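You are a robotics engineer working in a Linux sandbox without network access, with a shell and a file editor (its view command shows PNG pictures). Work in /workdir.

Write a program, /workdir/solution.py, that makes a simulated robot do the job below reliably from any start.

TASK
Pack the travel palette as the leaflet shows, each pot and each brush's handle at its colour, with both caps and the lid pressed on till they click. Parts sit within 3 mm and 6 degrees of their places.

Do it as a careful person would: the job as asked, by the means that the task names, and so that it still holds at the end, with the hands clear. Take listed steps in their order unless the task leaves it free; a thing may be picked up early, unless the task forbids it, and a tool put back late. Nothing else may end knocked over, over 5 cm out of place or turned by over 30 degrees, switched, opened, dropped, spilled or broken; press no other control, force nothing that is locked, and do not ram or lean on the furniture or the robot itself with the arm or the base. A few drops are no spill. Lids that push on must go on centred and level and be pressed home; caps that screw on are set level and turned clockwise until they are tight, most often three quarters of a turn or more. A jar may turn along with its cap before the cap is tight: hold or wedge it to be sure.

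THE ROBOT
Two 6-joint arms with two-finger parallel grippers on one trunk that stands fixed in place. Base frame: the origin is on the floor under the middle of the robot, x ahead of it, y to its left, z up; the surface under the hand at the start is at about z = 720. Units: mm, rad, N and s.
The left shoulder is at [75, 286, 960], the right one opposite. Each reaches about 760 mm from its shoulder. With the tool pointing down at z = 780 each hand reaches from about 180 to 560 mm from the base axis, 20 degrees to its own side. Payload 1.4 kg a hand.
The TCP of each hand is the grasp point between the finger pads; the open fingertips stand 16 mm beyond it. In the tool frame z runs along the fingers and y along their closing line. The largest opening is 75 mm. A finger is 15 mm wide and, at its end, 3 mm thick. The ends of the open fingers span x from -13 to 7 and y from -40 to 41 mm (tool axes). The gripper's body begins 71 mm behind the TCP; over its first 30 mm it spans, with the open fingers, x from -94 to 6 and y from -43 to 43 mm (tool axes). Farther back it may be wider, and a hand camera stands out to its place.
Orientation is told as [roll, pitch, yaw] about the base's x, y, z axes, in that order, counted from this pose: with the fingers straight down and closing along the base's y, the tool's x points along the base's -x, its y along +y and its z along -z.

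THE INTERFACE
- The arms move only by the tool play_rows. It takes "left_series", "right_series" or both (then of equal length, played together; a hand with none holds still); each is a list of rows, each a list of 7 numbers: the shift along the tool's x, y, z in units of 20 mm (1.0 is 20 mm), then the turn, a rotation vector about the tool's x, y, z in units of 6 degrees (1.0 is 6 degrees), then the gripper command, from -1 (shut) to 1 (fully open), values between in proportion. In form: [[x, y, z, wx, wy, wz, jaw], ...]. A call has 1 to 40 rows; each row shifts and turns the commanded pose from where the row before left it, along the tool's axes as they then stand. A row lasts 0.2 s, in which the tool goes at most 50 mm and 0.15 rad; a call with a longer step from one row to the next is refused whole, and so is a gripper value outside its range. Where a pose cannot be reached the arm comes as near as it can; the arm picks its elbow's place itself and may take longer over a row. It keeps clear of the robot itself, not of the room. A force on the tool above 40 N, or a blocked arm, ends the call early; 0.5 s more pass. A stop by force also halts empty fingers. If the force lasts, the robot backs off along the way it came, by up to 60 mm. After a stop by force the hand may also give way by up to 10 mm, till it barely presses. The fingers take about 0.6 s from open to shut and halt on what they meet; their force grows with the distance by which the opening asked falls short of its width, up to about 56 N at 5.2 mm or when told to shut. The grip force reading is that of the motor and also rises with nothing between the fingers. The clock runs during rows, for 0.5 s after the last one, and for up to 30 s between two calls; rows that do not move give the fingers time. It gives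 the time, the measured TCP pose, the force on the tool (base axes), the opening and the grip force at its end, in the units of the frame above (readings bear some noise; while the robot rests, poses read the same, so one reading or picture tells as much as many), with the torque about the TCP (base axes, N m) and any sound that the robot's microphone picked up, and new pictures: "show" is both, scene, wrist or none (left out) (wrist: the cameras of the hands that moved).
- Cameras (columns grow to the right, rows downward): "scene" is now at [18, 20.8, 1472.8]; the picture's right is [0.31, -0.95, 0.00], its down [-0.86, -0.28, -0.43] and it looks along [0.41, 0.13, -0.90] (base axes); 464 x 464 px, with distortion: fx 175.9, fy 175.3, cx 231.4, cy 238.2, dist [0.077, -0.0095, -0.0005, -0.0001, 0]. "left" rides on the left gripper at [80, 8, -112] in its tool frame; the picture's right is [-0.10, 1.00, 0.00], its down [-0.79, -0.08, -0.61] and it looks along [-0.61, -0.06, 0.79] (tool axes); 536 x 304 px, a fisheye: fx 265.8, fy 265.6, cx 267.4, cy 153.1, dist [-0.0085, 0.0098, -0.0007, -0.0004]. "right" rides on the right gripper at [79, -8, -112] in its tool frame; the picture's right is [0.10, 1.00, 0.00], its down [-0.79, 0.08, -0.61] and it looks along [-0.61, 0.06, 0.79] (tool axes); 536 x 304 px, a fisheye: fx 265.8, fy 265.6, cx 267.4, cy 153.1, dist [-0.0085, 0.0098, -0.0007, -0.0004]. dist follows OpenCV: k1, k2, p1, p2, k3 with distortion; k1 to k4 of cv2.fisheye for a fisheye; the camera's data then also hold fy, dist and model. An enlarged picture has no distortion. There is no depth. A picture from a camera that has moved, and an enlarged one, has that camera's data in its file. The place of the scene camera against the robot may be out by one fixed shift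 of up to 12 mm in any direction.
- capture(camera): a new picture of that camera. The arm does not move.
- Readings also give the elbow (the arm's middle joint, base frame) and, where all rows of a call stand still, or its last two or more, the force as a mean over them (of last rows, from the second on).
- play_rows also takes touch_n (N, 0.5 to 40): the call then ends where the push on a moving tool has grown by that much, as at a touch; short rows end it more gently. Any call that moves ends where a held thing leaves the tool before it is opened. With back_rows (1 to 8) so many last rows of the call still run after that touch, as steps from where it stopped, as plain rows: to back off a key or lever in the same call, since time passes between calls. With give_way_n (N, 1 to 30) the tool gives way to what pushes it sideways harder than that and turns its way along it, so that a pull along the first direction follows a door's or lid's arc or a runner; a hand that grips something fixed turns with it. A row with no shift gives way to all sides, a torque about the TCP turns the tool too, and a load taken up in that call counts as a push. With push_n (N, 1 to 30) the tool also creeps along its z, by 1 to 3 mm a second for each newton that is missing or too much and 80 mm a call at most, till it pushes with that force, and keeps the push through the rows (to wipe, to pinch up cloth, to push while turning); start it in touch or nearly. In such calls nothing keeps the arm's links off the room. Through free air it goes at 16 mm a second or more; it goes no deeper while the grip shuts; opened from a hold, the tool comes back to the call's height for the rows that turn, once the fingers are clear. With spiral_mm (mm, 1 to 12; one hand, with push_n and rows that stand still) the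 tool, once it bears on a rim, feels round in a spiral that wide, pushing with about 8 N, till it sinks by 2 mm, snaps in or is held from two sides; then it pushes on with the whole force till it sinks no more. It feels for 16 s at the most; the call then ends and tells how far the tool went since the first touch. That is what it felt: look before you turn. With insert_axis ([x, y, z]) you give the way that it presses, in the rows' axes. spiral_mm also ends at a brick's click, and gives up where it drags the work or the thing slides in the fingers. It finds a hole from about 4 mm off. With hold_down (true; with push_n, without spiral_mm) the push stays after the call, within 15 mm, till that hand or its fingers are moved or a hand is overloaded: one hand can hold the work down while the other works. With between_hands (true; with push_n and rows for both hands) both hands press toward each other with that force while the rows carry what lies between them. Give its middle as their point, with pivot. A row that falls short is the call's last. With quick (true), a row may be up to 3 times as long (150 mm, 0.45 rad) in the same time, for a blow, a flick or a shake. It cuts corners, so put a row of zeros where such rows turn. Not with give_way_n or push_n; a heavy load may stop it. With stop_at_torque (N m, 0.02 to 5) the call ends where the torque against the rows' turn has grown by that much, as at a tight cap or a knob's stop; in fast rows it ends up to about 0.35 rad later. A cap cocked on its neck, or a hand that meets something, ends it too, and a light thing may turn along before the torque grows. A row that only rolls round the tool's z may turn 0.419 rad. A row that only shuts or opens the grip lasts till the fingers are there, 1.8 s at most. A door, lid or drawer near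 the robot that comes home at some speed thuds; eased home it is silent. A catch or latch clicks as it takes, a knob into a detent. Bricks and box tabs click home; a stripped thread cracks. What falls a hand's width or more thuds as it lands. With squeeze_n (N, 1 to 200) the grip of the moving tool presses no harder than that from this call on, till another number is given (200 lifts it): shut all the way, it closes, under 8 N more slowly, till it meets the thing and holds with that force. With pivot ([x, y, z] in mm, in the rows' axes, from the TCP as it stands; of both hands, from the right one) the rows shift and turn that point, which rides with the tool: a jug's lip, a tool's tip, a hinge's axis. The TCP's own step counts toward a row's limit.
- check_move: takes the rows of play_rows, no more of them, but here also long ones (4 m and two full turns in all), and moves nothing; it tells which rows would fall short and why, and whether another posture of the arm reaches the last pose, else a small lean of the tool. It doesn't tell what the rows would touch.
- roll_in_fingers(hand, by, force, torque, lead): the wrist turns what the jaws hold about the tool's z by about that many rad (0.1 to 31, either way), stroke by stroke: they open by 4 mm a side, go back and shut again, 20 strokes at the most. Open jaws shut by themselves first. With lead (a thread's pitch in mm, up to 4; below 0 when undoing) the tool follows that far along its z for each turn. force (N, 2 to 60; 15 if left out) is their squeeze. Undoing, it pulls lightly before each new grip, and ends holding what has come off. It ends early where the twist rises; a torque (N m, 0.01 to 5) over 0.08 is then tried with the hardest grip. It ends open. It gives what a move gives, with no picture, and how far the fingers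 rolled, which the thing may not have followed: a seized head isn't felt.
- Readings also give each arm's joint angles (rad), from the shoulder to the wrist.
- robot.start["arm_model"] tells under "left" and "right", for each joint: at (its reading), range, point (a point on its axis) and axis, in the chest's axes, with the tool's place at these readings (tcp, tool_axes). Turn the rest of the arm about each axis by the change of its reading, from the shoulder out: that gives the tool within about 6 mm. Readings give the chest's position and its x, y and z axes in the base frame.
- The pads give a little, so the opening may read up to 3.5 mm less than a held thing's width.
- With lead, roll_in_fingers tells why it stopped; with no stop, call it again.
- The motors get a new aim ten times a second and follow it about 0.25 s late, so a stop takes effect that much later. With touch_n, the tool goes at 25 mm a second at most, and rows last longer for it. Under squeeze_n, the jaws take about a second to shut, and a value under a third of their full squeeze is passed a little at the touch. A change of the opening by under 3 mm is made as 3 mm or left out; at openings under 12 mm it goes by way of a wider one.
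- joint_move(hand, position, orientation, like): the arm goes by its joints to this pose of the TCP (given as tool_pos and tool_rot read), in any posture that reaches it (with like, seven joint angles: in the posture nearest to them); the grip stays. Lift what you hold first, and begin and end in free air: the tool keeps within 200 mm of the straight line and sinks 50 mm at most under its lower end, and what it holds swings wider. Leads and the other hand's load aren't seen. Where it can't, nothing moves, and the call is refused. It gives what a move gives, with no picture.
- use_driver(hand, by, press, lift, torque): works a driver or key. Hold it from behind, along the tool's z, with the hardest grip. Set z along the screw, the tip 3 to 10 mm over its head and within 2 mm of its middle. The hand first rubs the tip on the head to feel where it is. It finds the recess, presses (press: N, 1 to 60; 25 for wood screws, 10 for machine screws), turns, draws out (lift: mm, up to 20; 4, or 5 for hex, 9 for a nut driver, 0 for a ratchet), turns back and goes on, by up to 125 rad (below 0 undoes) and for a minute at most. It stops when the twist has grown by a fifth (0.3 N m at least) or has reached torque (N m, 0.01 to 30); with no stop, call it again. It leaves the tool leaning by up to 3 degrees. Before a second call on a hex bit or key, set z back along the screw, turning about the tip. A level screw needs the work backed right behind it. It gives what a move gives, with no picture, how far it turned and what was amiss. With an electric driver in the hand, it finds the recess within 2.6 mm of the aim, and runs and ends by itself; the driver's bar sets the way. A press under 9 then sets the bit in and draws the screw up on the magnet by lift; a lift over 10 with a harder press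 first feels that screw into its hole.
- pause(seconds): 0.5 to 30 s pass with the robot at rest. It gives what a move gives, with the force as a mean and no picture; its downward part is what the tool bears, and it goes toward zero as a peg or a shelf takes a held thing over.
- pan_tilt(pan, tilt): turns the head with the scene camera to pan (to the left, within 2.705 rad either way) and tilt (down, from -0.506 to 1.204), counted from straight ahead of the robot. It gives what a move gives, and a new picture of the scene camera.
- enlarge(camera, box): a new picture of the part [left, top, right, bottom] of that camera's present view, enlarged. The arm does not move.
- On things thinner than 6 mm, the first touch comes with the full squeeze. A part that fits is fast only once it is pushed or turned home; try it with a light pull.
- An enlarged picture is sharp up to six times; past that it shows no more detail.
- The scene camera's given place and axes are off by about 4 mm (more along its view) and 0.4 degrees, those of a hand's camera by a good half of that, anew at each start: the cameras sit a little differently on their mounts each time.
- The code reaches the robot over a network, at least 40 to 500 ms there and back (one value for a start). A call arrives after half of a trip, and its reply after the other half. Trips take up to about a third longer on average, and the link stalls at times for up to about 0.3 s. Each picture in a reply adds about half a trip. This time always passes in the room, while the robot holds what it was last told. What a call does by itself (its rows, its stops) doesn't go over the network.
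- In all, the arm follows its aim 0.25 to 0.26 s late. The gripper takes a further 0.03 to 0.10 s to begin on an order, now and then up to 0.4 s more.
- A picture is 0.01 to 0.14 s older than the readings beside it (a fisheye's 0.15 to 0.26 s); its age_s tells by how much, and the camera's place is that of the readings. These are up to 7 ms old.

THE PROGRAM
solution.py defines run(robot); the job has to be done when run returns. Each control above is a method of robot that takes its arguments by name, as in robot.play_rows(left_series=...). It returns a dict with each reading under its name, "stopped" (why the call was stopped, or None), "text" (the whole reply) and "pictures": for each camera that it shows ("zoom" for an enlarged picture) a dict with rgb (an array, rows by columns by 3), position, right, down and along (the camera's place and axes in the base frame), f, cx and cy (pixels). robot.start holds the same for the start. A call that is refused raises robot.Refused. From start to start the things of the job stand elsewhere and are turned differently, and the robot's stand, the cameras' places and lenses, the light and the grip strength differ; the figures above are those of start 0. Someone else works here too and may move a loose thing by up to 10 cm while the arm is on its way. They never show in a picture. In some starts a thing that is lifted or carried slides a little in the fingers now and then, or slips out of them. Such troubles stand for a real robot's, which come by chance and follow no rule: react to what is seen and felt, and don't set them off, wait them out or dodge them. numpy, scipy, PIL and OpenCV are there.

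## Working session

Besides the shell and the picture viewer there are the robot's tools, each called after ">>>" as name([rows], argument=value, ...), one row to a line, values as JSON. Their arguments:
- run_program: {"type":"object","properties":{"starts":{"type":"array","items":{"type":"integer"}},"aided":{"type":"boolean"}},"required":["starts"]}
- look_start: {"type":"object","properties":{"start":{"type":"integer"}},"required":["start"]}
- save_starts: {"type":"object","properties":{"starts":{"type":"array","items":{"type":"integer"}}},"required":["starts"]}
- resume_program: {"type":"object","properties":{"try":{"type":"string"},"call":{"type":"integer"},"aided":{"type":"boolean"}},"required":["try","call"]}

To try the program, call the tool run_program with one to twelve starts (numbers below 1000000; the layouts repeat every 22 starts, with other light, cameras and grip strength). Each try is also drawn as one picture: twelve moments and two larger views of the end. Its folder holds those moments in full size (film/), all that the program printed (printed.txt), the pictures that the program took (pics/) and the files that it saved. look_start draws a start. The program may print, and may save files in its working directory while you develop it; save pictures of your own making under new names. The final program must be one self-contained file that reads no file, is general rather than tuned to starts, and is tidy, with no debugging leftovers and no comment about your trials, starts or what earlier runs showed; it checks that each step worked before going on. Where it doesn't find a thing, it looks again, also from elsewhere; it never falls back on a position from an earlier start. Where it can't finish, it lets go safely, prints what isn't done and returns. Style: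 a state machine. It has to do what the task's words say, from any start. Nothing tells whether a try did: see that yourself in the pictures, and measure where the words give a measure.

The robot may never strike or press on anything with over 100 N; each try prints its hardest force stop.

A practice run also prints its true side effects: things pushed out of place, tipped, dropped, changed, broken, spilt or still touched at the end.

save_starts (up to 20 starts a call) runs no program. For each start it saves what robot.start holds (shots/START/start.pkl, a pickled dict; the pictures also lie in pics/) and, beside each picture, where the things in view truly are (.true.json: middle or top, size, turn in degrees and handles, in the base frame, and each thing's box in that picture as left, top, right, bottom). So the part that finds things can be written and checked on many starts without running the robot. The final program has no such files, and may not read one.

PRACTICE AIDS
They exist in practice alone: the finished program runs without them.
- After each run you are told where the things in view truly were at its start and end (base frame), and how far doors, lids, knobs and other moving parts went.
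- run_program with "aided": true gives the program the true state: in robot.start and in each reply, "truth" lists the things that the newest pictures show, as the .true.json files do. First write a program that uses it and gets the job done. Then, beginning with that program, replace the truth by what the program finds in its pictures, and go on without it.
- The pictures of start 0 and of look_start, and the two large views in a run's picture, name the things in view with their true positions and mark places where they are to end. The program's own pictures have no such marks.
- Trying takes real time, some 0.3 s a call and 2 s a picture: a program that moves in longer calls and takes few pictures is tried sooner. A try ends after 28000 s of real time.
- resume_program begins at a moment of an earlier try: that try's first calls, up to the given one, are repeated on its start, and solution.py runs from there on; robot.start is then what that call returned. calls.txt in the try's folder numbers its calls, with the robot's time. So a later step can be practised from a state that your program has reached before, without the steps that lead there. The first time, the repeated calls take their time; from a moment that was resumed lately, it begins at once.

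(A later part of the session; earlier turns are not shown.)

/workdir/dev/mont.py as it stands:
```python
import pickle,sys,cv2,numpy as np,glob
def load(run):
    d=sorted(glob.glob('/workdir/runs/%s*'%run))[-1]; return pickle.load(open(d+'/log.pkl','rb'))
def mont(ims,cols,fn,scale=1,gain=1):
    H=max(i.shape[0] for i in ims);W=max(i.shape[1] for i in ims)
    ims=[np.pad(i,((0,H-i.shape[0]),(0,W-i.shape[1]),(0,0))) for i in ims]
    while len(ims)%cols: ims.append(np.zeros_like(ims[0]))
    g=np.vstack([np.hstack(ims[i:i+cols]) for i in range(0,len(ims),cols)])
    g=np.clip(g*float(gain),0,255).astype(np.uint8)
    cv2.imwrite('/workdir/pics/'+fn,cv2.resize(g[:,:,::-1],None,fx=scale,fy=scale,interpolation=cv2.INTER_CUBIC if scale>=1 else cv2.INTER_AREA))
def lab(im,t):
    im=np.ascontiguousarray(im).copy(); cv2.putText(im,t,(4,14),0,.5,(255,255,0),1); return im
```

```bash
cd /workdir/dev; cat src/e_ground.py src/f_arm.py
```

```text
# ---------------------------------------------------------------- heights

class Ground:
    """A map of heights in the world, on a millimetre grid in the tray's frame."""
    LOW, SIZE = np.array([-330, -660]), (760, 1320)

    def __init__(self, tray, heights=None):
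        self.tray, self.grown = tray, {}
        self.heights = self.scenery() if heights is None else heights

    def scenery(self):
        heights = np.full(self.SIZE, TABLE_Z - BOARD_Z, np.float32)

        def fill(x0, x1, y0, y1, z):
            (i0, j0), (i1, j1) = np.round(np.array([[x0, y0], [x1, y1]]) - self.LOW).astype(int)
            heights[i0:i1 + 1, j0:j1 + 1] = z
        fill(*centred(BOARD_HALF), 0)
        fill(-LIP_INNER[0], LIP_INNER[0], DIVIDER[0], LIP_INNER[1], DECK)
        fill(-LIP_INNER[0], LIP_INNER[0], -LIP_INNER[1], DIVIDER[0], BAY_FLOOR)
        fill(*MIXING, MIXING_FLOOR)
        for well in WELLS.values():
            cv2.circle(heights, tuple(int(v) for v in np.round(well[:2] - self.LOW)[::-1]), 19, WELL_FLOOR, -1)
        for box in sorted(TRAY_WALLS, key=lambda box: box[5]):
            fill(*box[:4], box[5])
        for x in REST_X:
            fill(x - RIB_HALF, x + RIB_HALF, *REST_Y, RIB_TOP + 1)
            for y in REST_SLOTS:
                fill(x - RIB_HALF, x + RIB_HALF, y - 6, y + 6, NOTCH + 1)
        return heights + np.float32(BOARD_Z)

    def cells(self, points):
        index = np.round(self.tray.inv(points)[..., :2] - self.LOW).astype(int)
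        return np.clip(index[..., 0], 0, self.SIZE[0] - 1), np.clip(index[..., 1], 0, self.SIZE[1] - 1)

    def under(self, points, margin=0):
        """The greatest height within a margin of each point."""
        if margin not in self.grown:
            disc = cv2.getStructuringElement(cv2.MORPH_ELLIPSE, (2 * margin + 1,) * 2)
            self.grown[margin] = cv2.dilate(self.heights, disc)
        return self.grown[margin][self.cells(points)]

    def uneven(self, point):
        return np.ptp(self.under(circle(point, 18, around(24))[0])) > 4

    def with_parts(self, parts):
        heights = self.heights.copy()
        for part in parts:
            for solid in part.shape.solids:
                points, inside = part.pose(solid), np.zeros(self.SIZE, np.uint8)
                cv2.fillConvexPoly(inside, cv2.convexHull(np.int32(np.c_[self.cells(points)][:, ::-1])), 1)
                np.maximum(heights, inside * np.float32(points[:, 2].max()), out=heights)
        return Ground(self.tray, heights)

    def rested(self, part, pose, eye):
        """Slides a part along the line of sight to the lowest place where it isn't in the ground."""
        skin = part.shape.skin @ pose.R.T
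        skin = skin[skin[:, 2] < skin[:, 2].min() + 16]
        levels = np.arange(TABLE_Z, BOARD_Z + 45) - (np.vstack(part.shape.solids) @ pose.R[2]).min()
        places = eye + np.outer((levels - eye[2]) / (pose.p[2] - eye[2]), pose.p - eye)
        points = places[:, None] + skin
        clear = (points[..., 2] > self.under(points) - 0.6).all(1)
        return Pose(places[np.argmax(clear)], pose.R)


# ---------------------------------------------------------------- the arms

class Trouble(Exception):
    """A step didn't go as planned."""


class Dropped(Trouble):
    """The part left the fingers."""


# A finger in the tool's frame, from its tip back: z, far side x, thickness. Its near side is straight.
FINGER = np.array([(16, -5, 2.2), (12, -8, 2.6), (8, -11.9, 3.3), (4, -15.5, 4.0), (0, -18.7, 4.75),
                   (-6, -22.5, 5.8), (-12, -26.5, 6.8), (-25, -45, 12.15), (-40, -70, 18.6),
                   (-54, -94, 24.1), (-66, -94, 27)])
FINGER_NEAR, FULL_OPENING = 5.8, 75.0
GRIPPER_BODY = (-94, 7, -62, 62, -100, -60)
# Links' masses (kg) for the gravity term of the error model: upper arm, forearm, wrist, roll, gripper.
MASSES = (1.4, 1.0, 0.45, 0.4, 0.7)


def finger_slices(opening, side):
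    return np.array([[(x, side * (opening / 2 + y), z) for x in (far, FINGER_NEAR) for y in (0, thick)]
                     for z, far, thick in FINGER])


def finger_outline(opening):
    """The fingers' edges as their own camera sees them against the background."""
    edges = []
    for side in (1, -1):
        slices = finger_slices(opening, side)
        edges += [segment(a, b, 3) for a, b in zip(slices[1:9, 3], slices[2:10, 3])]
        edges += [segment(a, b, 3) for a, b in zip(slices[2:6, 0], slices[3:7, 0])]
    points, tangents = joined(edges)
    return lambda pose, eye: (pose(points), tangents @ pose.R.T)


def apply(matrices, vectors):
    return np.einsum("...ij,...j->...i", matrices, vectors)


def skew(v):
    return np.cross(np.eye(3), v[..., None, :])


class Linkage:
    """An arm's nominal kinematics, for many postures at once."""
    JOINTS = [0, 1, 3, 4, 5, 6]

    def __init__(self, start, hand):
        model, chest = start["arm_model"][hand], np.array(start["chest position"])
        self.at, self.limits, points, axes = (np.array(model[key])[self.JOINTS] for key in ("at", "range", "point", "axis"))
        self.points, self.axes = points + chest, unit(axes)
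        u, _, v = np.linalg.svd(np.array(model["tool_axes"]).T)
        self.tool = Pose(np.array(model["tcp"]) + chest, u @ v)

    def chain(self, q):
        """The tool's positions and rotations, and the joints' points and axes."""
        R, shift, points, axes = np.tile(np.eye(3), (len(q), 1, 1)), np.zeros((len(q), 3)), [], []
        for point, axis, angle in zip(self.points, self.axes, (q - self.at).T):
            points.append(R @ point + shift)
            axes.append(R @ axis)
            cross, angle = skew(axis), angle[:, None, None]
            R = R @ (np.eye(3) + np.sin(angle) * cross + (1 - np.cos(angle)) * (cross @ cross))
            shift = points[-1] - R @ point
        return R @ self.tool.p + shift, R @ self.tool.R, np.stack(points, 1), np.stack(axes, 1)

    @staticmethod
    def jacobian(p, points, axes):
        return np.concatenate([np.cross(axes, p[:, None] - points), axes], 2).transpose(0, 2, 1)

    def first_guess(self, p, R):
        def heading(v):
            return np.arctan2(v[..., 1], v[..., 0])
        q = np.tile([0, 0.7, 1.3, 1.3, self.at[4], 0], (len(p), 1))
        swung = heading(p - 200 * R[:, :, 2] - self.points[0]) - heading(self.points[3] - self.points[0])
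        q[:, 0] = self.at[0] + swung * np.sign(self.axes[0, 2])
        rolled = heading(R[:, :, 1]) - heading(self.tool.R[:, 1]) - swung
        q[:, 5] = self.at[5] + rolled * np.sign(self.axes[5, 2])
        q[:, [0, 5]] = (q[:, [0, 5]] + np.pi) % (2 * np.pi) - np.pi
        return q

    def solve(self, p, R, q=None, rounds=12):
        """Joint angles for tool poses, and by how much they miss."""
        q = self.first_guess(p, R) if q is None else q
        weight = np.r_[1, 1, 1, 200, 200, 200]
        for _ in range(rounds):
            reached, rotation, points, axes = self.chain(q)
            miss = np.c_[p - reached, turn_of(R @ rotation.transpose(0, 2, 1))] * weight
            if np.abs(miss).max() < 0.02:
                break
            J = self.jacobian(reached, points, axes) * weight[:, None]
            Jt = J.transpose(0, 2, 1)
            step = np.linalg.solve(Jt @ J + 30 * np.eye(6), Jt @ miss[..., None])[..., 0]
            q = np.clip(q + step / np.maximum(1, np.abs(step).max(1, keepdims=True) / 0.4), *self.limits.T)
        return q, norm(miss, axis=1)

    def error_terms(self, q, lash):
        """How the tool's true pose differs from its reading for one unit of each error of the arm."""
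        p, R, points, axes = self.chain(q)
        J = self.jacobian(p, points, axes)
        centres = np.stack([points[:, 1:3].mean(1), points[:, 2:4].mean(1), points[:, 4], points[:, 5],
                            p - R @ [40, 0, 90]], 1)
        moments = np.cross(centres[:, None] - points[:, :, None], -9.81e-3 * Z) * np.triu(np.ones((6, 5)), -1)[..., None]
        load = np.einsum("njmk,m,njk->nj", moments, MASSES, axes)[:, None]
        rigid = np.zeros((len(q), 6, 11))
        rigid[:, :, :6] = np.eye(6)
        rigid[:, :3, 3:6] = -skew(p - points[:, 0])
        rigid[:, 3:, 6:9] = R
        rigid[:, :3, 9:] = unit(np.diff(points[:, 1:4], axis=1)).transpose(0, 2, 1)
        return np.concatenate([J, J, J * load, J * np.tanh(load / 0.05), J * lash, rigid], 2)


# Deviations of those errors: passing ones, joint offsets, sag, play under load, play on reversal,
# the base's shift and tilt, the camera's turn on its mount, and the links' lengths.
PASSING = np.array([0.0025, 0.002, 0.003, 0.003, 0.002, 0.005])
ERROR_SPREAD = np.r_[PASSING, [0.035] * 6, 0, 0.003, 0.006, 0.02, 0.02, 0, 0, 0, 0, 0.01, 0.003, 0,
                     0.003, 0.0015, 0.0015, 0.0015, 0.002, 0.005, [7] * 3, [0.008] * 3, [0.004] * 3, 2, 2]


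class Arm:
    """Moves one arm to true poses in the world, by way of a learnt model of its errors."""

    def __init__(self, robot, hand):
        self.robot, self.hand = robot, hand
        self.side = 1 if hand == "left" else -1
        self.links = Linkage(robot.start, hand)
        self.errors, self.doubt = np.zeros(len(ERROR_SPREAD)), np.diag(ERROR_SPREAD ** 2)
        self.q, self.lash = self.links.at, np.zeros(6)
        self.read(robot.start)
        self.command, self.jaw = self.reading, 1.0
        self.mount = self.given_mount = self.reading.inv @ camera_pose(robot.start["pictures"][hand])
        self.balance, self.calibrated = np.ones(3), False
        self.least_opening = None

    def read(self, reply):
        self.opening = reply[self.hand + "_opening"]
        self.force = np.array(reply[self.hand + "_contact_force"])
        rotation = Rotation.from_euler("xyz", reply[self.hand + "_tool_rot"]).as_matrix() @ TOOL_DOWN
        self.take_reading(Pose(reply[self.hand + "_tool_pos"], rotation),
                          np.array(reply[self.hand + "_joint angles"])[Linkage.JOINTS])

    def take_reading(self, reading, near):
        q = self.links.solve(reading.p[None], reading.R[None], near[None])[0][0]
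        keep = np.ones(len(self.errors))
        keep[:6] = np.exp(-(np.abs(q - self.q) + 0.3 * norm(q - self.q) + 0.002) / 0.15)
        self.errors *= keep
        self.doubt *= np.outer(keep, keep)
        self.doubt[:6, :6] += np.diag(PASSING ** 2 * (1 - keep[:6] ** 2))
        self.lash = np.clip(self.lash + (q - self.q) / 0.006, -1, 1)
        self.reading, self.q = reading, q
        self.terms = self.links.error_terms(q[None], self.lash)[0]

    @property
    def tool(self):
        return self.reading.nudged(self.terms @ self.errors)

    @property
    def camera(self):
        return self.tool @ self.mount

    def learn(self, seen, true, information, leeway):
        """Updates the error model: a thing was seen at one pose and is, within a leeway, at another."""
        weight = np.linalg.solve(np.eye(6) + information @ np.diag(np.square(leeway)), information)
        lever = np.eye(6)
        lever[:3, 3:] = -skew(seen.p - self.tool.p)
        H, in_hand, before = lever @ self.terms, self.tool.inv @ seen, self.errors
        gain = self.doubt @ H.T @ np.linalg.solve(np.eye(6) + weight @ H @ self.doubt @ H.T, weight)
        for _ in range(3):
            self.errors = before + gain @ ((true - self.tool @ in_hand) + H @ (self.errors - before))
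        self.doubt = self.doubt - gain @ H @ self.doubt
        self.doubt = (self.doubt + self.doubt.T) / 2

    def postures(self, p, R):
        """Joint angles that truly bring the tool to these poses, and by how much they miss."""
        q, _ = self.links.solve(p, R, rounds=7)
        error = self.links.error_terms(q, np.zeros(6))[:, :, 6:] @ self.errors[6:]
        return self.links.solve(p - error[:, :3], turn(-error[:, 3:]) @ R, q, rounds=7)

    def reading_for(self, pose):
        """What the arm will read when the tool is truly at a pose."""
        near = norm((pose - self.tool) * [1, 1, 1, 100, 100, 100]) < 100
        reading, q = pose, self.q[None] if near else None
        for _ in range(3):
            q, _ = self.links.solve(reading.p[None], reading.R[None], q)
            errors = self.errors.copy()
            errors[:6] *= np.exp(-np.abs(q[0] - self.q) / 0.15)
            lash = np.clip(self.lash + (q[0] - self.q) / 0.006, -1, 1)
            reading = pose.nudged(-self.links.error_terms(q, lash)[0] @ errors)
        return reading

    def play(self, commands, **options):
        """Plays one row for each commanded pose; gives the reply."""
        rows = []
        for command in commands:
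            step, self.command = self.command.inv @ command, command
            rows.append([float(v) for v in (*step.p / 20, *turn_of(step.R) / (6 * DEG), self.jaw)])
        reply = self.robot.play_rows(**{self.hand + "_series": rows}, **options)
        self.read(reply)
        if reply["stopped"]:
            self.command = self.reading
        if self.least_opening and self.opening < self.least_opening:
            raise Dropped("the %s hand lost its part" % self.hand)
        return reply

    def glide(self, legs):
        """Commands straight legs (pose, mm a row) and comes to rest."""
        commands, last = [], self.command
        for command, pace in legs:
            step = command - last
            count = int(np.ceil(max(norm(step[:3]) / pace, norm(step[3:]) / 0.11, 1e-3)))
            commands += [last.toward(command, (i + 1) / count) for i in range(count)]
            last = command
        commands.append(last)
        for first in range(0, len(commands), 40):
            stopped = self.play(commands[first:first + 40])["stopped"]
            if stopped:
                raise Trouble("the %s arm was stopped: %s" % (self.hand, stopped))

    def move(self, *legs):
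        """Goes through true poses (pose, mm a row) in free air."""
        legs = [(self.reading_for(pose), pace) for pose, pace in legs]
        for _ in range(3):
            self.glide(legs)
            miss, legs = self.command - self.reading, legs[-1:]
            if norm(miss[:3]) < 8 and norm(miss[3:]) < 0.06:
                return
            self.command = self.reading
        raise Trouble("the %s arm falls short of its aim" % self.hand)

    def step(self, pose, pace=6):
        """Adds to the command what is still missing to a true pose nearby."""
        self.glide([(self.command.nudged(self.reading_for(pose) - self.reading), pace)])

    def settle(self, pose, tolerance, tries=4):
        """Works against the joints' friction till the tool is at a true pose."""
        for _ in range(tries):
            miss = pose - self.tool
            if norm(miss[:3]) < tolerance and norm(miss[3:]) < 0.012 * tolerance:
                break
            self.step(pose)

    def set_opening(self, opening, **options):
        self.jaw, self.least_opening = float(np.clip(2 * opening / FULL_OPENING - 1, -1, 1)), None
        self.play([self.command] * 2, **options)

    def look(self, box=(134, 24, 402, 190)):
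        """A view from the hand's camera, with the hand itself masked."""
        picture = self.robot.enlarge(camera=self.hand, box=list(box))["pictures"]["zoom"]
        self.take_reading(camera_pose(picture) @ self.given_mount.inv, self.q)
        view = View(picture, self.camera, self.balance)
        view.cover(view.free, self.tool(corners_of(GRIPPER_BODY)), 6)
        view.between_fingers = view.free.copy()
        for side in (1, -1):
            slices = self.tool(finger_slices(self.opening, side))
            for pair in zip(slices, slices[1:]):
                view.cover(view.free, np.vstack(pair), 5 if self.calibrated else 14)
        return view

    def find_fingers(self, view):
        """Corrects the camera's place on its mount by where the open fingers show in a view."""
        outline, everywhere = finger_outline(self.opening), np.ones_like(view.free)
        start = slide_edges(view, outline, self.tool, 14, everywhere)
        fit = fit_edges(view, outline, start, spread(3, 0.002), (6, 4, 2, 2), everywhere, self.tool)
        shift = self.tool.inv(fit.pose.p)
        if fit.support < 0.75 or norm(shift) > 8:
            return False
        self.mount = self.mount.shifted(-shift)
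        view.pose = self.camera
        return True

    def outline(self, opening):
        """Points of the hand that may touch something, in the tool's frame."""
        points = []
        for side in (1, -1):
            slices = finger_slices(opening, side)
            share = np.linspace(0, len(slices) - 1, 17)
            points += [np.stack([np.interp(share, np.arange(len(slices)), slices[:, corner, k]) for k in range(3)], 1)
                       for corner in range(4)]
        points.append(joined(rectangle(*GRIPPER_BODY[:4], GRIPPER_BODY[5], 5))[0])
        points.append(self.mount(corners_of((-17, 17, -17, 17, -24, 4))))
        return np.vstack(points)
```

```bash
cd /workdir/dev; cat src/g_plan.py; cat lib.py
```

```text
# ---------------------------------------------------------------- planning

WIDTH = {"pot": 34.3, "cap": 34.6, "brush": 9.2, "lid": 13.3}
SQUEEZE = {"pot": 25, "cap": 25, "brush": 20, "lid": 45}
STEP_COST, NO_WAY = 3.0, 1e3


def opening_to_take(part):
    return WIDTH[part.kind] + (15 if part.kind != "lid" else 26)


def opening_to_leave(part):
    return WIDTH[part.kind] + (7 if part.kind != "brush" else 5)


def grips(part):
    """Poses of the tool in the part's frame."""
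    def grip(R, point, depth):
        return Pose(point - R[:, 2] * depth, R)

    def over(tip_z, pitch, depth):
        """Takes an upright thing about its axis, the lowest of the fingertips at tip_z."""
        lift = (16 - depth) * np.cos(pitch) + 5.5 * abs(np.sin(pitch))
        return grip(tool_axes(0, pitch), Z * (tip_z + lift), depth)
    pitches = np.radians(np.arange(-30, 53, 5))
    if part.kind == "cap":
        return [over(2.5 - CAP_HALF, pitch, 11) for pitch in pitches]
    if part.kind == "lid":
        return [over(2.5 - HANDLE_HALF[2], pitch, 9) for pitch in pitches]
    if part.kind == "brush":
        return [grip(swing(X, Z) @ tool_axes(yaw, pitch), Z * station, 11)
                for yaw in (0, np.pi) for pitch in pitches for station in (-20, -5)]
    upright = [over(15.5 - POT_HALF, pitch, 4 if pitch < 38 * DEG else 8) for pitch in pitches]
    return upright + [grip(tool_axes(0, side * pitch * DEG), Z * 3, 7) for side in (1, -1) for pitch in range(55, 141, 5)]


def alike(part, pose):
    """All poses that put the part in the same place."""
    if part.kind == "brush":
        return [pose]
    if part.kind == "lid":
        return [pose, pose @ Pose(R=turn(Z * np.pi))]
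    if abs(pose.axis[2]) < 0.5:
        across = unit(np.cross(Z, pose.axis))
        return [Pose(pose.p, np.c_[np.cross(y, pose.axis), y, pose.axis]) for y in (across, -across)]
    return [Pose(pose.p, swing(Z, pose.axis) @ turn(Z * spin)) for spin in np.radians(np.arange(0, 360, 12))]


@dataclass
class Move:
    """One pick and place: the part's poses before and after, and the tool's pose in the part's frame."""
    arm: Arm
    grip: Pose
    source: Pose
    place: Pose
    final: bool


class Planner:
    """Finds the cheapest chain of moves that takes a part to its place."""

    def __init__(self, arms, ground, part, others):
        self.arms, self.part, self.bare = arms, part, ground
        self.ground = ground.with_parts(others)
        self.grips = grips(part)

    def costs(self, arm, p, R, opening):
        """What it costs to have the tool at these poses: for reach, lean and want of room."""
        cost = np.full(len(p), NO_WAY)
        index = np.flatnonzero((R[:, 2, 2] < -0.62) & (norm((p - 240 * R[:, :, 2] - arm.links.points[0])[:, :2], axis=1) < 590))
        points = p[index, None] + arm.outline(opening) @ R[index].transpose(0, 2, 1)
        room = {margin: (points[..., 2] - self.ground.under(points, margin)).min(1) for margin in (1, 3, 6, 10)}
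        crowding = 2.5 * (room[3] < 1) + 0.8 * (room[6] < 1) + 0.3 * (room[10] < 1)
        index, crowding = index[room[1] > 0.5], crowding[room[1] > 0.5]
        if len(index):
            q, miss = arm.postures(p[index] + 25 * Z, R[index])
            slack = np.minimum(q - arm.links.limits[:, 0], arm.links.limits[:, 1] - q)
            lean = np.arccos(np.clip(-R[index, 2, 2], -1, 1))
            total = (crowding + (lean / (28 * DEG)) ** 2 + 0.3 * (R[index, 2, 0] > 0.05)
                     + 0.25 * q[:, 5] ** 2 + 8 * np.clip(0.8 - q[:, 2], 0, 1) ** 2 + 12 * np.clip(0.3 - slack, 0, 1).max(1) ** 2)
            cost[index] = np.where((miss < 1) & (q[:, 2] > 0.3) & (slack.min(1) > 0.04), total, NO_WAY)
        return cost

    def table(self, arm, poses, opening, extra=0.0):
        """For each grip, the cheapest of these poses of the part: costs and poses."""
        R, p = np.array([pose.R for pose in poses])[:, None], np.array([pose.p for pose in poses])[:, None]
        tool_p = p + apply(R, np.array([grip.p for grip in self.grips]))
        tool_R = R @ np.array([grip.R for grip in self.grips])
        cost = self.costs(arm, tool_p.reshape(-1, 3), tool_R.reshape(-1, 3, 3), opening).reshape(len(poses), -1)
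        cost += np.reshape(extra, (-1, 1))
        return cost.min(0), [poses[i] for i in cost.argmin(0)]

    def spots(self, count):
        """Free, flat spots on the board that are near to both arms."""
        grid = np.array(list(itertools.product(np.arange(-139, 140, 20), np.arange(-410, 200, 10), [0])), float)
        points = self.bare.tray(grid)
        points = points[self.ground.under(points, 24) < BOARD_Z + 1]
        reach = np.max([norm((points - arm.links.points[0])[:, :2], axis=1) for arm in self.arms], axis=0)
        chosen = []
        for point in points[np.argsort(reach + 60 * (self.ground.under(points, 55) > BOARD_Z + LIP + 2))]:
            if len(chosen) < count and all(norm(point - other) > 45 for other in chosen):
                chosen.append(point)
        return chosen

    def set_on(self, spot, R):
        return Pose(spot - Z * (self.part.shape.hull @ R[2]).min(), R)

    def stations(self, count):
        """Resting places on the way: the poses there, and (pose, cost) for each way to set the part down."""
        stations, toppled = [], self.part.pose.axis[2] < 0.5
        for spot in self.spots(count):
            upright = alike(self.part, self.set_on(spot, np.eye(3)))
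            leans = (0, -8, 8, -16, 16) if toppled else (0,)
            stations.append((upright, [(self.set_on(spot, pose.R @ turn(Y * lean * DEG)), (lean / 10) ** 2)
                                       for pose in upright for lean in leans]))
            for heading in np.radians(np.arange(0, 360, 30)) if toppled else ():
                lying = alike(self.part, self.set_on(spot, turn(Z * heading) @ swing(Z, X)))
                leans = (0,) if self.part.pose.axis[2] > -0.5 else (0, -10, 10)
                stations.append((lying, [(self.set_on(spot, pose.R @ turn(Y * lean * DEG)), (lean / 10) ** 2)
                                         for pose in lying for lean in leans]))
        return stations

    def first_move(self, goal, spots=0):
        """The first move of the cheapest chain by way of so many spots, and the chain's cost."""
        part = self.part
        goals = alike(part, goal)
        if part.kind == "brush":
            goals = [Pose(goal.p, swing(part.pose.axis, goal.axis) @ part.pose.R)]
        stations = [(alike(part, part.pose), []), *self.stations(spots), ([], [(pose, 0) for pose in goals])]
        best, first = np.full((len(stations),) * 2, NO_WAY), {}
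        for arm in self.arms:
            leave = {i: self.table(arm, poses, opening_to_take(part)) for i, (poses, _) in enumerate(stations) if poses}
            arrive = {j: self.table(arm, [way[0] for way in ways], opening_to_leave(part), [way[1] for way in ways])
                      for j, (_, ways) in enumerate(stations) if ways}
            for i, j in itertools.product(leave, arrive):
                total = leave[i][0] + arrive[j][0] + STEP_COST
                k = total.argmin()
                if total[k] < best[i, j]:
                    best[i, j] = total[k]
                    first[i, j] = Move(arm, self.grips[k], leave[i][1][k], arrive[j][1][k], j == len(stations) - 1)
        rest = np.r_[np.full(len(stations) - 1, NO_WAY), 0]
        for _ in range(4):
            rest = np.minimum(rest, (best + rest).min(1))
        j = 1 + (best[0] + rest)[1:].argmin()
        return (first[0, j], rest[0]) if rest[0] < NO_WAY else (None, NO_WAY)

    def plan(self, goal):
        move, cost = self.first_move(goal)
        for spots in () if self.part.slim else (2, 6):
            if cost > 2 * STEP_COST + (0.5 if spots == 2 else 14):
                move, cost = self.first_move(goal, spots)
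        return move


import glob,pickle,time,sys
exec(''.join(open(f).read() for f in sorted(glob.glob('/workdir/dev/src/*.py'))))
from mont import *
np.set_printoptions(precision=2,suppress=True,linewidth=200)
R010=[110,111,114,115,116,117,119,120,124,128,129,130]
def dots(im,px,col=(255,0,0),k=2,r=8):
    for u in px:
        if np.abs(u).max()<1e4: cv2.circle(im,tuple(((u*k+(k-1)/2)*8).astype(int)),r,col,-1,cv2.LINE_AA,3)
    return im
def big(v,k=2,gain=1.3): return cv2.resize(np.clip(v.raw*gain,0,255).astype(np.uint8),None,fx=k,fy=k,interpolation=cv2.INTER_CUBIC)
def tool(r,h): return Pose(r[h+'_tool_pos'],Rotation.from_euler('xyz',r[h+'_tool_rot']).as_matrix()@TOOL_DOWN)
```

View /workdir/start0/pics/000_scene.png

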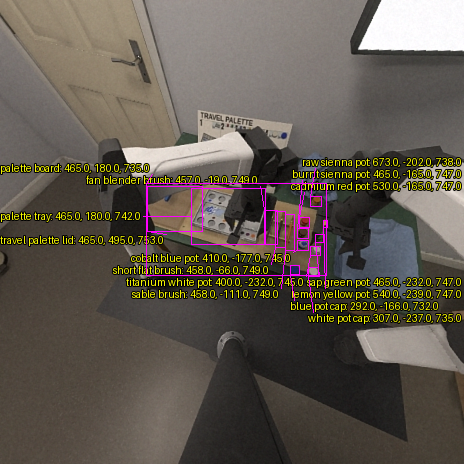

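```bash
cd /workdir/dev; ls; cat t6.py; cat mont.py; cat t10.py; ls ../runs; ls ../runs/010_start116 ../runs/010_start116/pics | head -60
```

```text
P.pkl
P2.pkl
base.py
bundle.py
cal010.pkl
cam.py
e1.py
e2.py
e3.py
e4.py
e5.py
kfit.py
kfit2.py
lib.py
mont.py
poses.pkl
poses.py
src
t1.py
t10.py
t2.py
t3.py
t4.py
t5.py
t6.py
t7.py
t8.py
t9.py
from lib import *
class G:
    def __init__(s,T): s.T=T
    def rested(s,part,pose,eye):
        drop={'brush':19.5,'lid':LID_DROP}.get(part.kind) or -(part.shape.hull@pose.R[2]).min()
        for z in(729,720):
            p=eye+(pose.p-eye)*(z+drop-eye[2])/(pose.p[2]-eye[2]); l=s.T.inv(p)
            if abs(l[0])<165 and abs(l[1])<440 or part.slim: break
        return Pose(p,pose.R)
cal=pickle.load(open('cal010.pkl','rb'))
def true_of(T,part):
    return T.get('travel palette lid' if part.kind=='lid' else part.name)
if __name__=='__main__':
  ims=[]
  for s in R010:
    st,L=load('010_start%d'%s); T=Pose(L[1][2][1]+[0,0,729]); c=cal[s]['scene']; line=[]; g=Ground(T); t0=time.time()
    v=View(L[2][1]['pictures']['zoom'],Pose(*c[0]),c[2]); v2=View(L[3][1]['pictures']['zoom'],Pose(*c[0]),c[2]); im=big(v)
    for part in leaflet_parts():
        w=v2 if part.kind=='lid' else v
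        F=search_part(w,part,g,w.free); t=true_of(L[-1][1],part)
        if not F: line.append(part.paint+part.kind[0]+':NONE'); continue
        f=F[0]; o=[k.score for k in F if norm(k.pose.p-f.pose.p)>15 or k.pose.axis@f.pose.axis<.5]
        e=norm(f.pose.p[:2]-t['centre'][:2]); tl=np.degrees(angle_between(f.pose.axis,Z))-t['tilt']
        line.append('%s%s %.1f+%.1f/%.1f%s'%(part.paint[:3],part.kind[0],f.support,f.colour,max(o,default=0),'' if e<3.5 and abs(tl)<5 else ' [e%.0f t%.0f]'%(e,tl)))
        if w is v: dots(im,v.project(part.shape.edges(f.pose,v.pose.p)[0]),(0,255,255))
    print(s,'%.1fs'%(time.time()-t0),'|'.join(line)); ims.append(im)
  mont([ims[i] for i in(0,3,4,11)],2,'m.png',scale=.8)
import pickle,sys,cv2,numpy as np,glob
def load(run):
    d=sorted(glob.glob('/workdir/runs/%s*'%run))[-1]; return pickle.load(open(d+'/log.pkl','rb'))
def mont(ims,cols,fn,scale=1,gain=1):
    H=max(i.shape[0] for i in ims);W=max(i.shape[1] for i in ims)
    ims=[np.pad(i,((0,H-i.shape[0]),(0,W-i.shape[1]),(0,0))) for i in ims]
    while len(ims)%cols: ims.append(np.zeros_like(ims[0]))
    g=np.vstack([np.hstack(ims[i:i+cols]) for i in range(0,len(ims),cols)])
    g=np.clip(g*float(gain),0,255).astype(np.uint8)
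    cv2.imwrite('/workdir/pics/'+fn,cv2.resize(g[:,:,::-1],None,fx=scale,fy=scale,interpolation=cv2.INTER_CUBIC if scale>=1 else cv2.INTER_AREA))
def lab(im,t):
    im=np.ascontiguousarray(im).copy(); cv2.putText(im,t,(4,14),0,.5,(255,255,0),1); return im
from lib import *
import json
class Fake:
    def __init__(s,st): s.start=st
def layout(s):
    T={}
    for f in glob.glob(f'/workdir/shots/{s}/pics/*.true.json'):
        for t in json.load(open(f))['things']: T[t['name']]=t
    c=np.array(T['sable brush']['centre'])+[7,291,0]; c=np.round((c[:2]-[15,30])/50)*50+[15,30]; tray=Pose([*c,729]); parts=leaflet_parts()
    for p in parts:
        x=T.get('travel palette lid' if p.kind=='lid' else p.name)
        if x is None: assert p.kind=='lid'; x=dict(centre=[c[0],c[1]+315],yaw=0)
        if p.kind=='lid': p.pose=Pose([*x['centre'][:2],769],turn(Z*x['yaw']*DEG))
        elif p.kind=='brush': p.pose=Pose([*x['centre'][:2],749],swing(Z,X))
        elif x['tilt']>80: p.pose=Pose([*x['centre'][:2],737.3],swing(Z,X))
        elif p.kind=='cap': p.pose=Pose(x['centre'],turn(-Y*x['tilt']*DEG))
        else: p.pose=Pose([*x['centre'][:2],x['foot_top_z'][0]+18.25])
    return tray,parts
def yp(P): return '%d/%d'%(np.degrees(np.arctan2(-P.R[0,1],P.R[1,1])),np.degrees(np.arcsin(-P.R[2,0])))
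if __name__=='__main__':
  for s in [int(a) for a in sys.argv[1:]]:
    st=pickle.load(open(f'/workdir/shots/{s}/start.pkl','rb')); arms=[Arm(Fake(st),h) for h in('left','right')]; tray,parts=layout(s); g=Ground(tray); out=[]; t0=time.time()
    for p in parts:
        o=p.paint[:3]+p.kind[0]+':'
        for k in range(5):
            m=Planner(arms,g,p,[x for x in parts if x is not p]).plan(tray@p.goal)
            if m is None: o+='NONE'; break
            o+=' %s%s>%s'%(m.arm.hand[0].upper(),yp(m.source@m.grip),yp(m.place@m.grip))+('' if m.final else '@%d,%d'%tuple(m.place.p[:2]))
            p.pose=m.place if m.place.axis[2]<.5 else Pose([*m.place.p[:2],m.place.p[2] if m.final else 729+(18.25 if p.kind=='pot' else 5.7)],m.place.R if p.slim else np.eye(3))
            if m.final: break
        p.pose=tray@p.goal; out.append(o)
    print(s,tray.p[:2],'%.0fs'%(time.time()-t0),' | '.join(out))
002_start1
004_start0
005_start0
006_start2
007_start13
007_start2
007_start5
008_start5
009_start5
010_start110
010_start111
010_start114
010_start115
010_start116
010_start117
010_start119
010_start120
010_start124
010_start128
010_start129
010_start130
../runs/010_start116:
calls.txt
film
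film.png
log.pkl
pics
printed.txt
solution.py

../runs/010_start116/pics:
000_left.json
000_left.png
000_right.json
000_right.png
000_scene.json
000_scene.png
009_scene.json
009_scene.png
010_zoom.json
010_zoom.png
011_zoom.json
011_zoom.png
012_zoom.json
012_zoom.png
018_zoom.json
018_zoom.png
022_zoom.json
022_zoom.png
027_zoom.json
027_zoom.png
032_zoom.json
032_zoom.png
037_zoom.json
037_zoom.png
042_zoom.json
042_zoom.png
047_zoom.json
047_zoom.png
051_zoom.json
051_zoom.png
056_zoom.json
056_zoom.png
061_zoom.json
061_zoom.png
066_zoom.json
066_zoom.png
076_zoom.json
076_zoom.png
081_zoom.json
081_zoom.png
086_zoom.json
086_zoom.png
```

```bash
cd /workdir; cat solution.py | tail -120; cat dev/t1.py
```

```text
import numpy as np, cv2, pickle, time
from scipy.spatial.transform import Rotation as Rot
np.set_printoptions(precision=2,suppress=True,linewidth=200)
R0=np.diag([-1.,1,-1])
def rot(rpy): return Rot.from_euler('xyz',rpy).as_matrix()@R0
def rpy_of(R): return Rot.from_matrix(R@R0).as_euler('xyz')
def rv(R): return Rot.from_matrix(R).as_rotvec()
def ex(w): return Rot.from_rotvec(w).as_matrix()
def orient(yaw,pitch): return ex([0,0,np.radians(yaw)])@ex([0,-np.radians(pitch),0])@R0
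class Kin:
    def __init__(s,start,h):
        m=start['arm_model'][h]; k=[0,1,3,4,5,6]; c=np.array(start['chest position'])
        s.at=np.array(m['at'])[k]; s.rng=np.array(m['range'])[k]; s.pt=np.array(m['point'])[k]+c
        s.ax=np.array(m['axis'])[k]; s.ax/=np.linalg.norm(s.ax,axis=1)[:,None]
        s.tcp=np.array(m['tcp'])+c; U,_,V=np.linalg.svd(np.array(m['tool_axes']).T); s.R=U@V
    def fk(s,q,full=False):
        R=np.eye(3); t=np.zeros(3); P=[];A=[];Rs=[];ts=[]
        for i in range(6):
            P.append(R@s.pt[i]+t); A.append(R@s.ax[i])
            Ri=ex(s.ax[i]*(q[i]-s.at[i])); t=t+R@(s.pt[i]-Ri@s.pt[i]); R=R@Ri; Rs.append(R); ts.append(t)
        p=R@s.tcp+t
        return (p,R@s.R,np.array(P),np.array(A)) if full else (p,R@s.R)
    def ik(s,p,R,q=None):
        q=s.at.copy() if q is None else np.array(q,float)
        for it in range(60):
            p0,Rr,P,A=s.fk(q,True); e=np.r_[p-p0,200*rv(R@Rr.T)]
            if np.linalg.norm(e)<.05: break
            J=np.vstack([np.cross(A,p0-P).T,200*A.T]); d=np.linalg.solve(J.T@J+30*np.eye(6),J.T@e)
            q=np.clip(q+d*min(1,.4/np.abs(d).max()),s.rng[:,0],s.rng[:,1])
        return q,np.linalg.norm(e)
def qof(r,h): return np.array(r[h+'_joint angles'])[[0,1,3,4,5,6]]
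def pose(r,h): return np.array(r[h+'_tool_pos']),rot(r[h+'_tool_rot'])
def slim(r): return {k:v for k,v in r.items() if k not in('text','arm_model')}
def rows_to(p0,Ra,p1,Rb,jaw,step=30,astep=.12,n=None):
    w=rv(Ra.T@Rb); n=n or max(1,int(np.ceil(max(np.linalg.norm(p1-p0)/step,np.linalg.norm(w)/astep))))
    rows=[];R=Ra
    for i in range(n):
        rows.append([*(R.T@(p1-p0)/n/20),*(w/n/np.radians(6)),jaw]); R=R@ex(w/n)
    return [[float(x) for x in r] for r in rows]
class Arm:
    def __init__(s,robot,h):
        s.robot=robot;s.h=h;s.K=Kin(robot.start,h);s.p,s.R=pose(robot.start,h);s.jaw=1
    def go(s,p,R=None,jaw=None,extra=0,step=30,**k):
        p=np.array(p,float); R=s.R if R is None else R
        rows=rows_to(s.p,s.R,p,R,s.jaw,step=step)
        if jaw is not None: s.jaw=jaw; extra=max(extra,1)
        rows+=[[0,0,0,0,0,0,s.jaw]]*extra
        r=s.robot.play_rows(**{s.h+'_series':rows},**k); s.p,s.R=p,R; s.r=r
        if r['stopped']: print('STOP',r['stopped'])
        return r
LOG=[]
def keep(tag,r,extra=None):
    LOG.append((tag,slim(r),extra))
def dump(robot):
    pickle.dump((dict(robot.start),LOG),open('log.pkl','wb'))
def run(robot):
    s=robot.start; T={t['name']:t for t in s['truth']}
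    c=np.array(T['sable brush']['centre'])+[7,291,0]; c[2]=0
    c[:2]=np.round((c[:2]-[15,30])/50)*50+[15,30]
    L=Arm(robot,'left'); Rr=Arm(robot,'right'); rng=np.random.default_rng(int(c[0]+c[1]))
    def park(a):
        g=1 if a is L else -1
        a.go([a.p[0],a.p[1],max(a.p[2],900)] if abs(a.R[2,2])>.95 else a.p+[-60,0,100]); a.go([330,g*400,950],orient(g*20,0)); a.go([30,g*590,950],orient(g*90,0))
    def unpark(a):
        g=1 if a is L else -1; a.go([330,g*400,950],orient(g*20,0))
    park(L);park(Rr)
    r=robot.pan_tilt(pan=float(np.arctan2(c[1]-60,c[0])),tilt=1.0); keep('scene',r,(None,c)); sc=r['pictures']['scene']; T.update({t['name']:t for t in r['truth']})
    for tag,x0,x1,y0,y1 in(('tray',-170,170,-190,190),('pots',-200,240,-470,-170),('lid',-170,170,170,480)):
        X=np.array([[x,y,735] for x in(x0,x1) for y in(y0,y1)])+c; d=X-sc['position']; v=d@np.array([sc['right'],sc['down'],sc['along']]).T
        u=cv2.projectPoints(v,np.zeros(3),np.zeros(3),np.array([[sc['f'],0,sc['cx']],[0,sc['fy'],sc['cy']],[0,0,1]]),sc['dist'])[0][:,0]
        z=robot.enlarge(camera='scene',box=[int(v) for v in np.clip(np.r_[u.min(0),u.max(0)],0,463)]); keep('s_'+tag,z,(None,c)); T.update({t['name']:t for t in z['truth']})
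    def shot(a,tag,box=[134,30,402,190]):
        z=robot.enlarge(camera=a.h,box=box); keep(tag,z,(slim(a.r),c,a.h))
    def over(a,X,back,pmin=0,yaw=None):
        b=np.array([60,300 if a is L else -300]); y=np.degrees(np.arctan2(X[1]-b[1],X[0]-b[0])) if yaw is None else yaw
        for pitch in range(pmin,46,5):
            R=orient(y,pitch); p=np.array(X)+[0,0,back]-R[:,2]*16; q,e=a.K.ik(p,R)
            if e<.3 and q[2]>.5: a.go([a.p[0],a.p[1],max(a.p[2],830)]); a.go([p[0],p[1],max(p[2],830)],R); a.go(p); return True
    unpark(Rr)
    for d in([-40,-130,860],[-80,-100,820]):
        if over(Rr,c+d,0,10): shot(Rr,'tray',[100,20,436,200])
    names=[n for n in T if 'pot' in n]; pick=[n for n in names if 'cap' in n or 'white' in n or 'cobalt' in n or 'black' in n or 'raw' in n]+list(rng.choice([n for n in names if n.split()[0] in('sap','cadmium','burnt','lemon')],2,replace=False))
    for n in pick:
        t=T[n]
        if over(Rr,[*t['centre'][:2],max(t['foot_top_z'][1],750)],25,int(rng.choice([0,10,20]))): shot(Rr,n)
    for n in('sable brush','short flat brush','fan blender brush')[int(rng.integers(3)):][:2]:
        if over(Rr,np.array(T[n]['centre'])+[-30,0,0],30,0,0): shot(Rr,n)
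    park(Rr); unpark(L)
    for d in([0,20,870],[-40,100,820]):
        if over(L,c+d,0,5): shot(L,'tray',[100,20,436,200])
    if over(L,[*T['travel palette lid']['centre'][:2],777],25,0,0): shot(L,'lid')
    LOG.append(('truth',T,None)); dump(robot)
from lib import *
out={}
for s in R010:
    st,L=load('010_start%d'%s); out[s]={}
    for t,r,e in L[:-1]:
        if t not in('s_tray','tray'): continue
        p=r['pictures']['zoom']; v=View(p,camera_pose(p)); T=Pose(e[1]+[0,0,729]); t0=time.time()
        g=Pose([440,180,729]) if t=='s_tray' else T
        P=search_tray(v,g,200 if t=='s_tray' else 50,np.radians(np.arange(-12,13,3)))
        if P is None: print(s,t,'none'); continue
        f=fit_tray(v,P,spread(30,.1),reach=3 if t=='s_tray' else 8); cam=T@f.pose.inv@v.pose; b=white_balance(v,f.pose)
        d=cam-v.pose
        print(s,t,e[2] if t=='tray' else '',f.matched,round(f.support,2),(f.pose-P)*[1,1,1,57,57,57],d*[1,1,1,57,57,57],b,round(time.time()-t0,2))
        out[s][e[2] if t=='tray' else 'scene']=(cam,v.pose,b)
pickle.dump({s:{k:((a.p,a.R),(b.p,b.R),c) for k,(a,b,c) in o.items()} for s,o in out.items()},open('cal010.pkl','wb'))
```

```bash
cd /workdir/dev; python -c "
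from lib import *
st,L=load('010_start116')
ims=[L[i][1]['pictures']['zoom']['rgb'] for i in (1,2,3,4,6,9)]
mont(ims,3,'m.png',gain=1.2)
print(st.keys()); print(L[0][1].keys()); print(L[4][2][0].keys())
"; cat ../runs/010_start116/calls.txt | head -30; grep -h -i 'sound\|click' -r ../runs/*/printed.txt | head
```

```text
dict_keys(['stopped', 'text', 'time_s', 'left_tool_pos', 'left_tool_rot', 'left_contact_force', 'left_moment', 'left_opening', 'left_grip_force', 'left_joint angles', 'left_elbow', 'right_tool_pos', 'right_tool_rot', 'right_contact_force', 'right_moment', 'right_opening', 'right_grip_force', 'right_joint angles', 'right_elbow', 'chest position', 'chest axes', 'head pan, tilt', 'truth', 'pictures', 'arm_model'])
dict_keys(['stopped', 'time_s', 'left_tool_pos', 'left_tool_rot', 'left_contact_force', 'left_moment', 'left_opening', 'left_grip_force', 'left_joint angles', 'left_elbow', 'right_tool_pos', 'right_tool_rot', 'right_contact_force', 'right_moment', 'right_opening', 'right_grip_force', 'right_joint angles', 'right_elbow', 'chest position', 'chest axes', 'head pan, tilt', 'truth', 'pictures'])
dict_keys(['stopped', 'time_s', 'left_tool_pos', 'left_tool_rot', 'left_contact_force', 'left_mean force', 'left_moment', 'left_opening', 'left_grip_force', 'left_joint angles', 'left_elbow', 'right_tool_pos', 'right_tool_rot', 'right_contact_force', 'right_mean force', 'right_moment', 'right_opening', 'right_grip_force', 'right_joint angles', 'right_elbow', "right joints allow a turn about the tool's z of", 'chest position', 'chest axes', 'head pan, tilt', 'truth', 'pictures'])
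1 0.8 s play_rows
2 3.8 s play_rows
3 6.9 s play_rows
4 7.8 s play_rows
5 9.9 s play_rows
6 13.0 s play_rows
7 14.3 s pan_tilt
8 14.6 s enlarge
9 14.9 s enlarge
10 15.2 s enlarge
11 18.4 s play_rows
12 19.3 s play_rows
13 23.4 s play_rows
14 24.3 s play_rows
15 24.5 s enlarge
16 25.6 s play_rows
17 26.9 s play_rows
18 27.9 s play_rows
19 28.1 s enlarge
20 29.1 s play_rows
21 31.6 s play_rows
22 32.5 s play_rows
23 32.6 s enlarge
24 33.7 s play_rows
25 36.2 s play_rows
26 37.2 s play_rows
27 37.4 s enlarge
28 38.6 s play_rows
29 40.9 s play_rows
30 41.8 s play_rows
```

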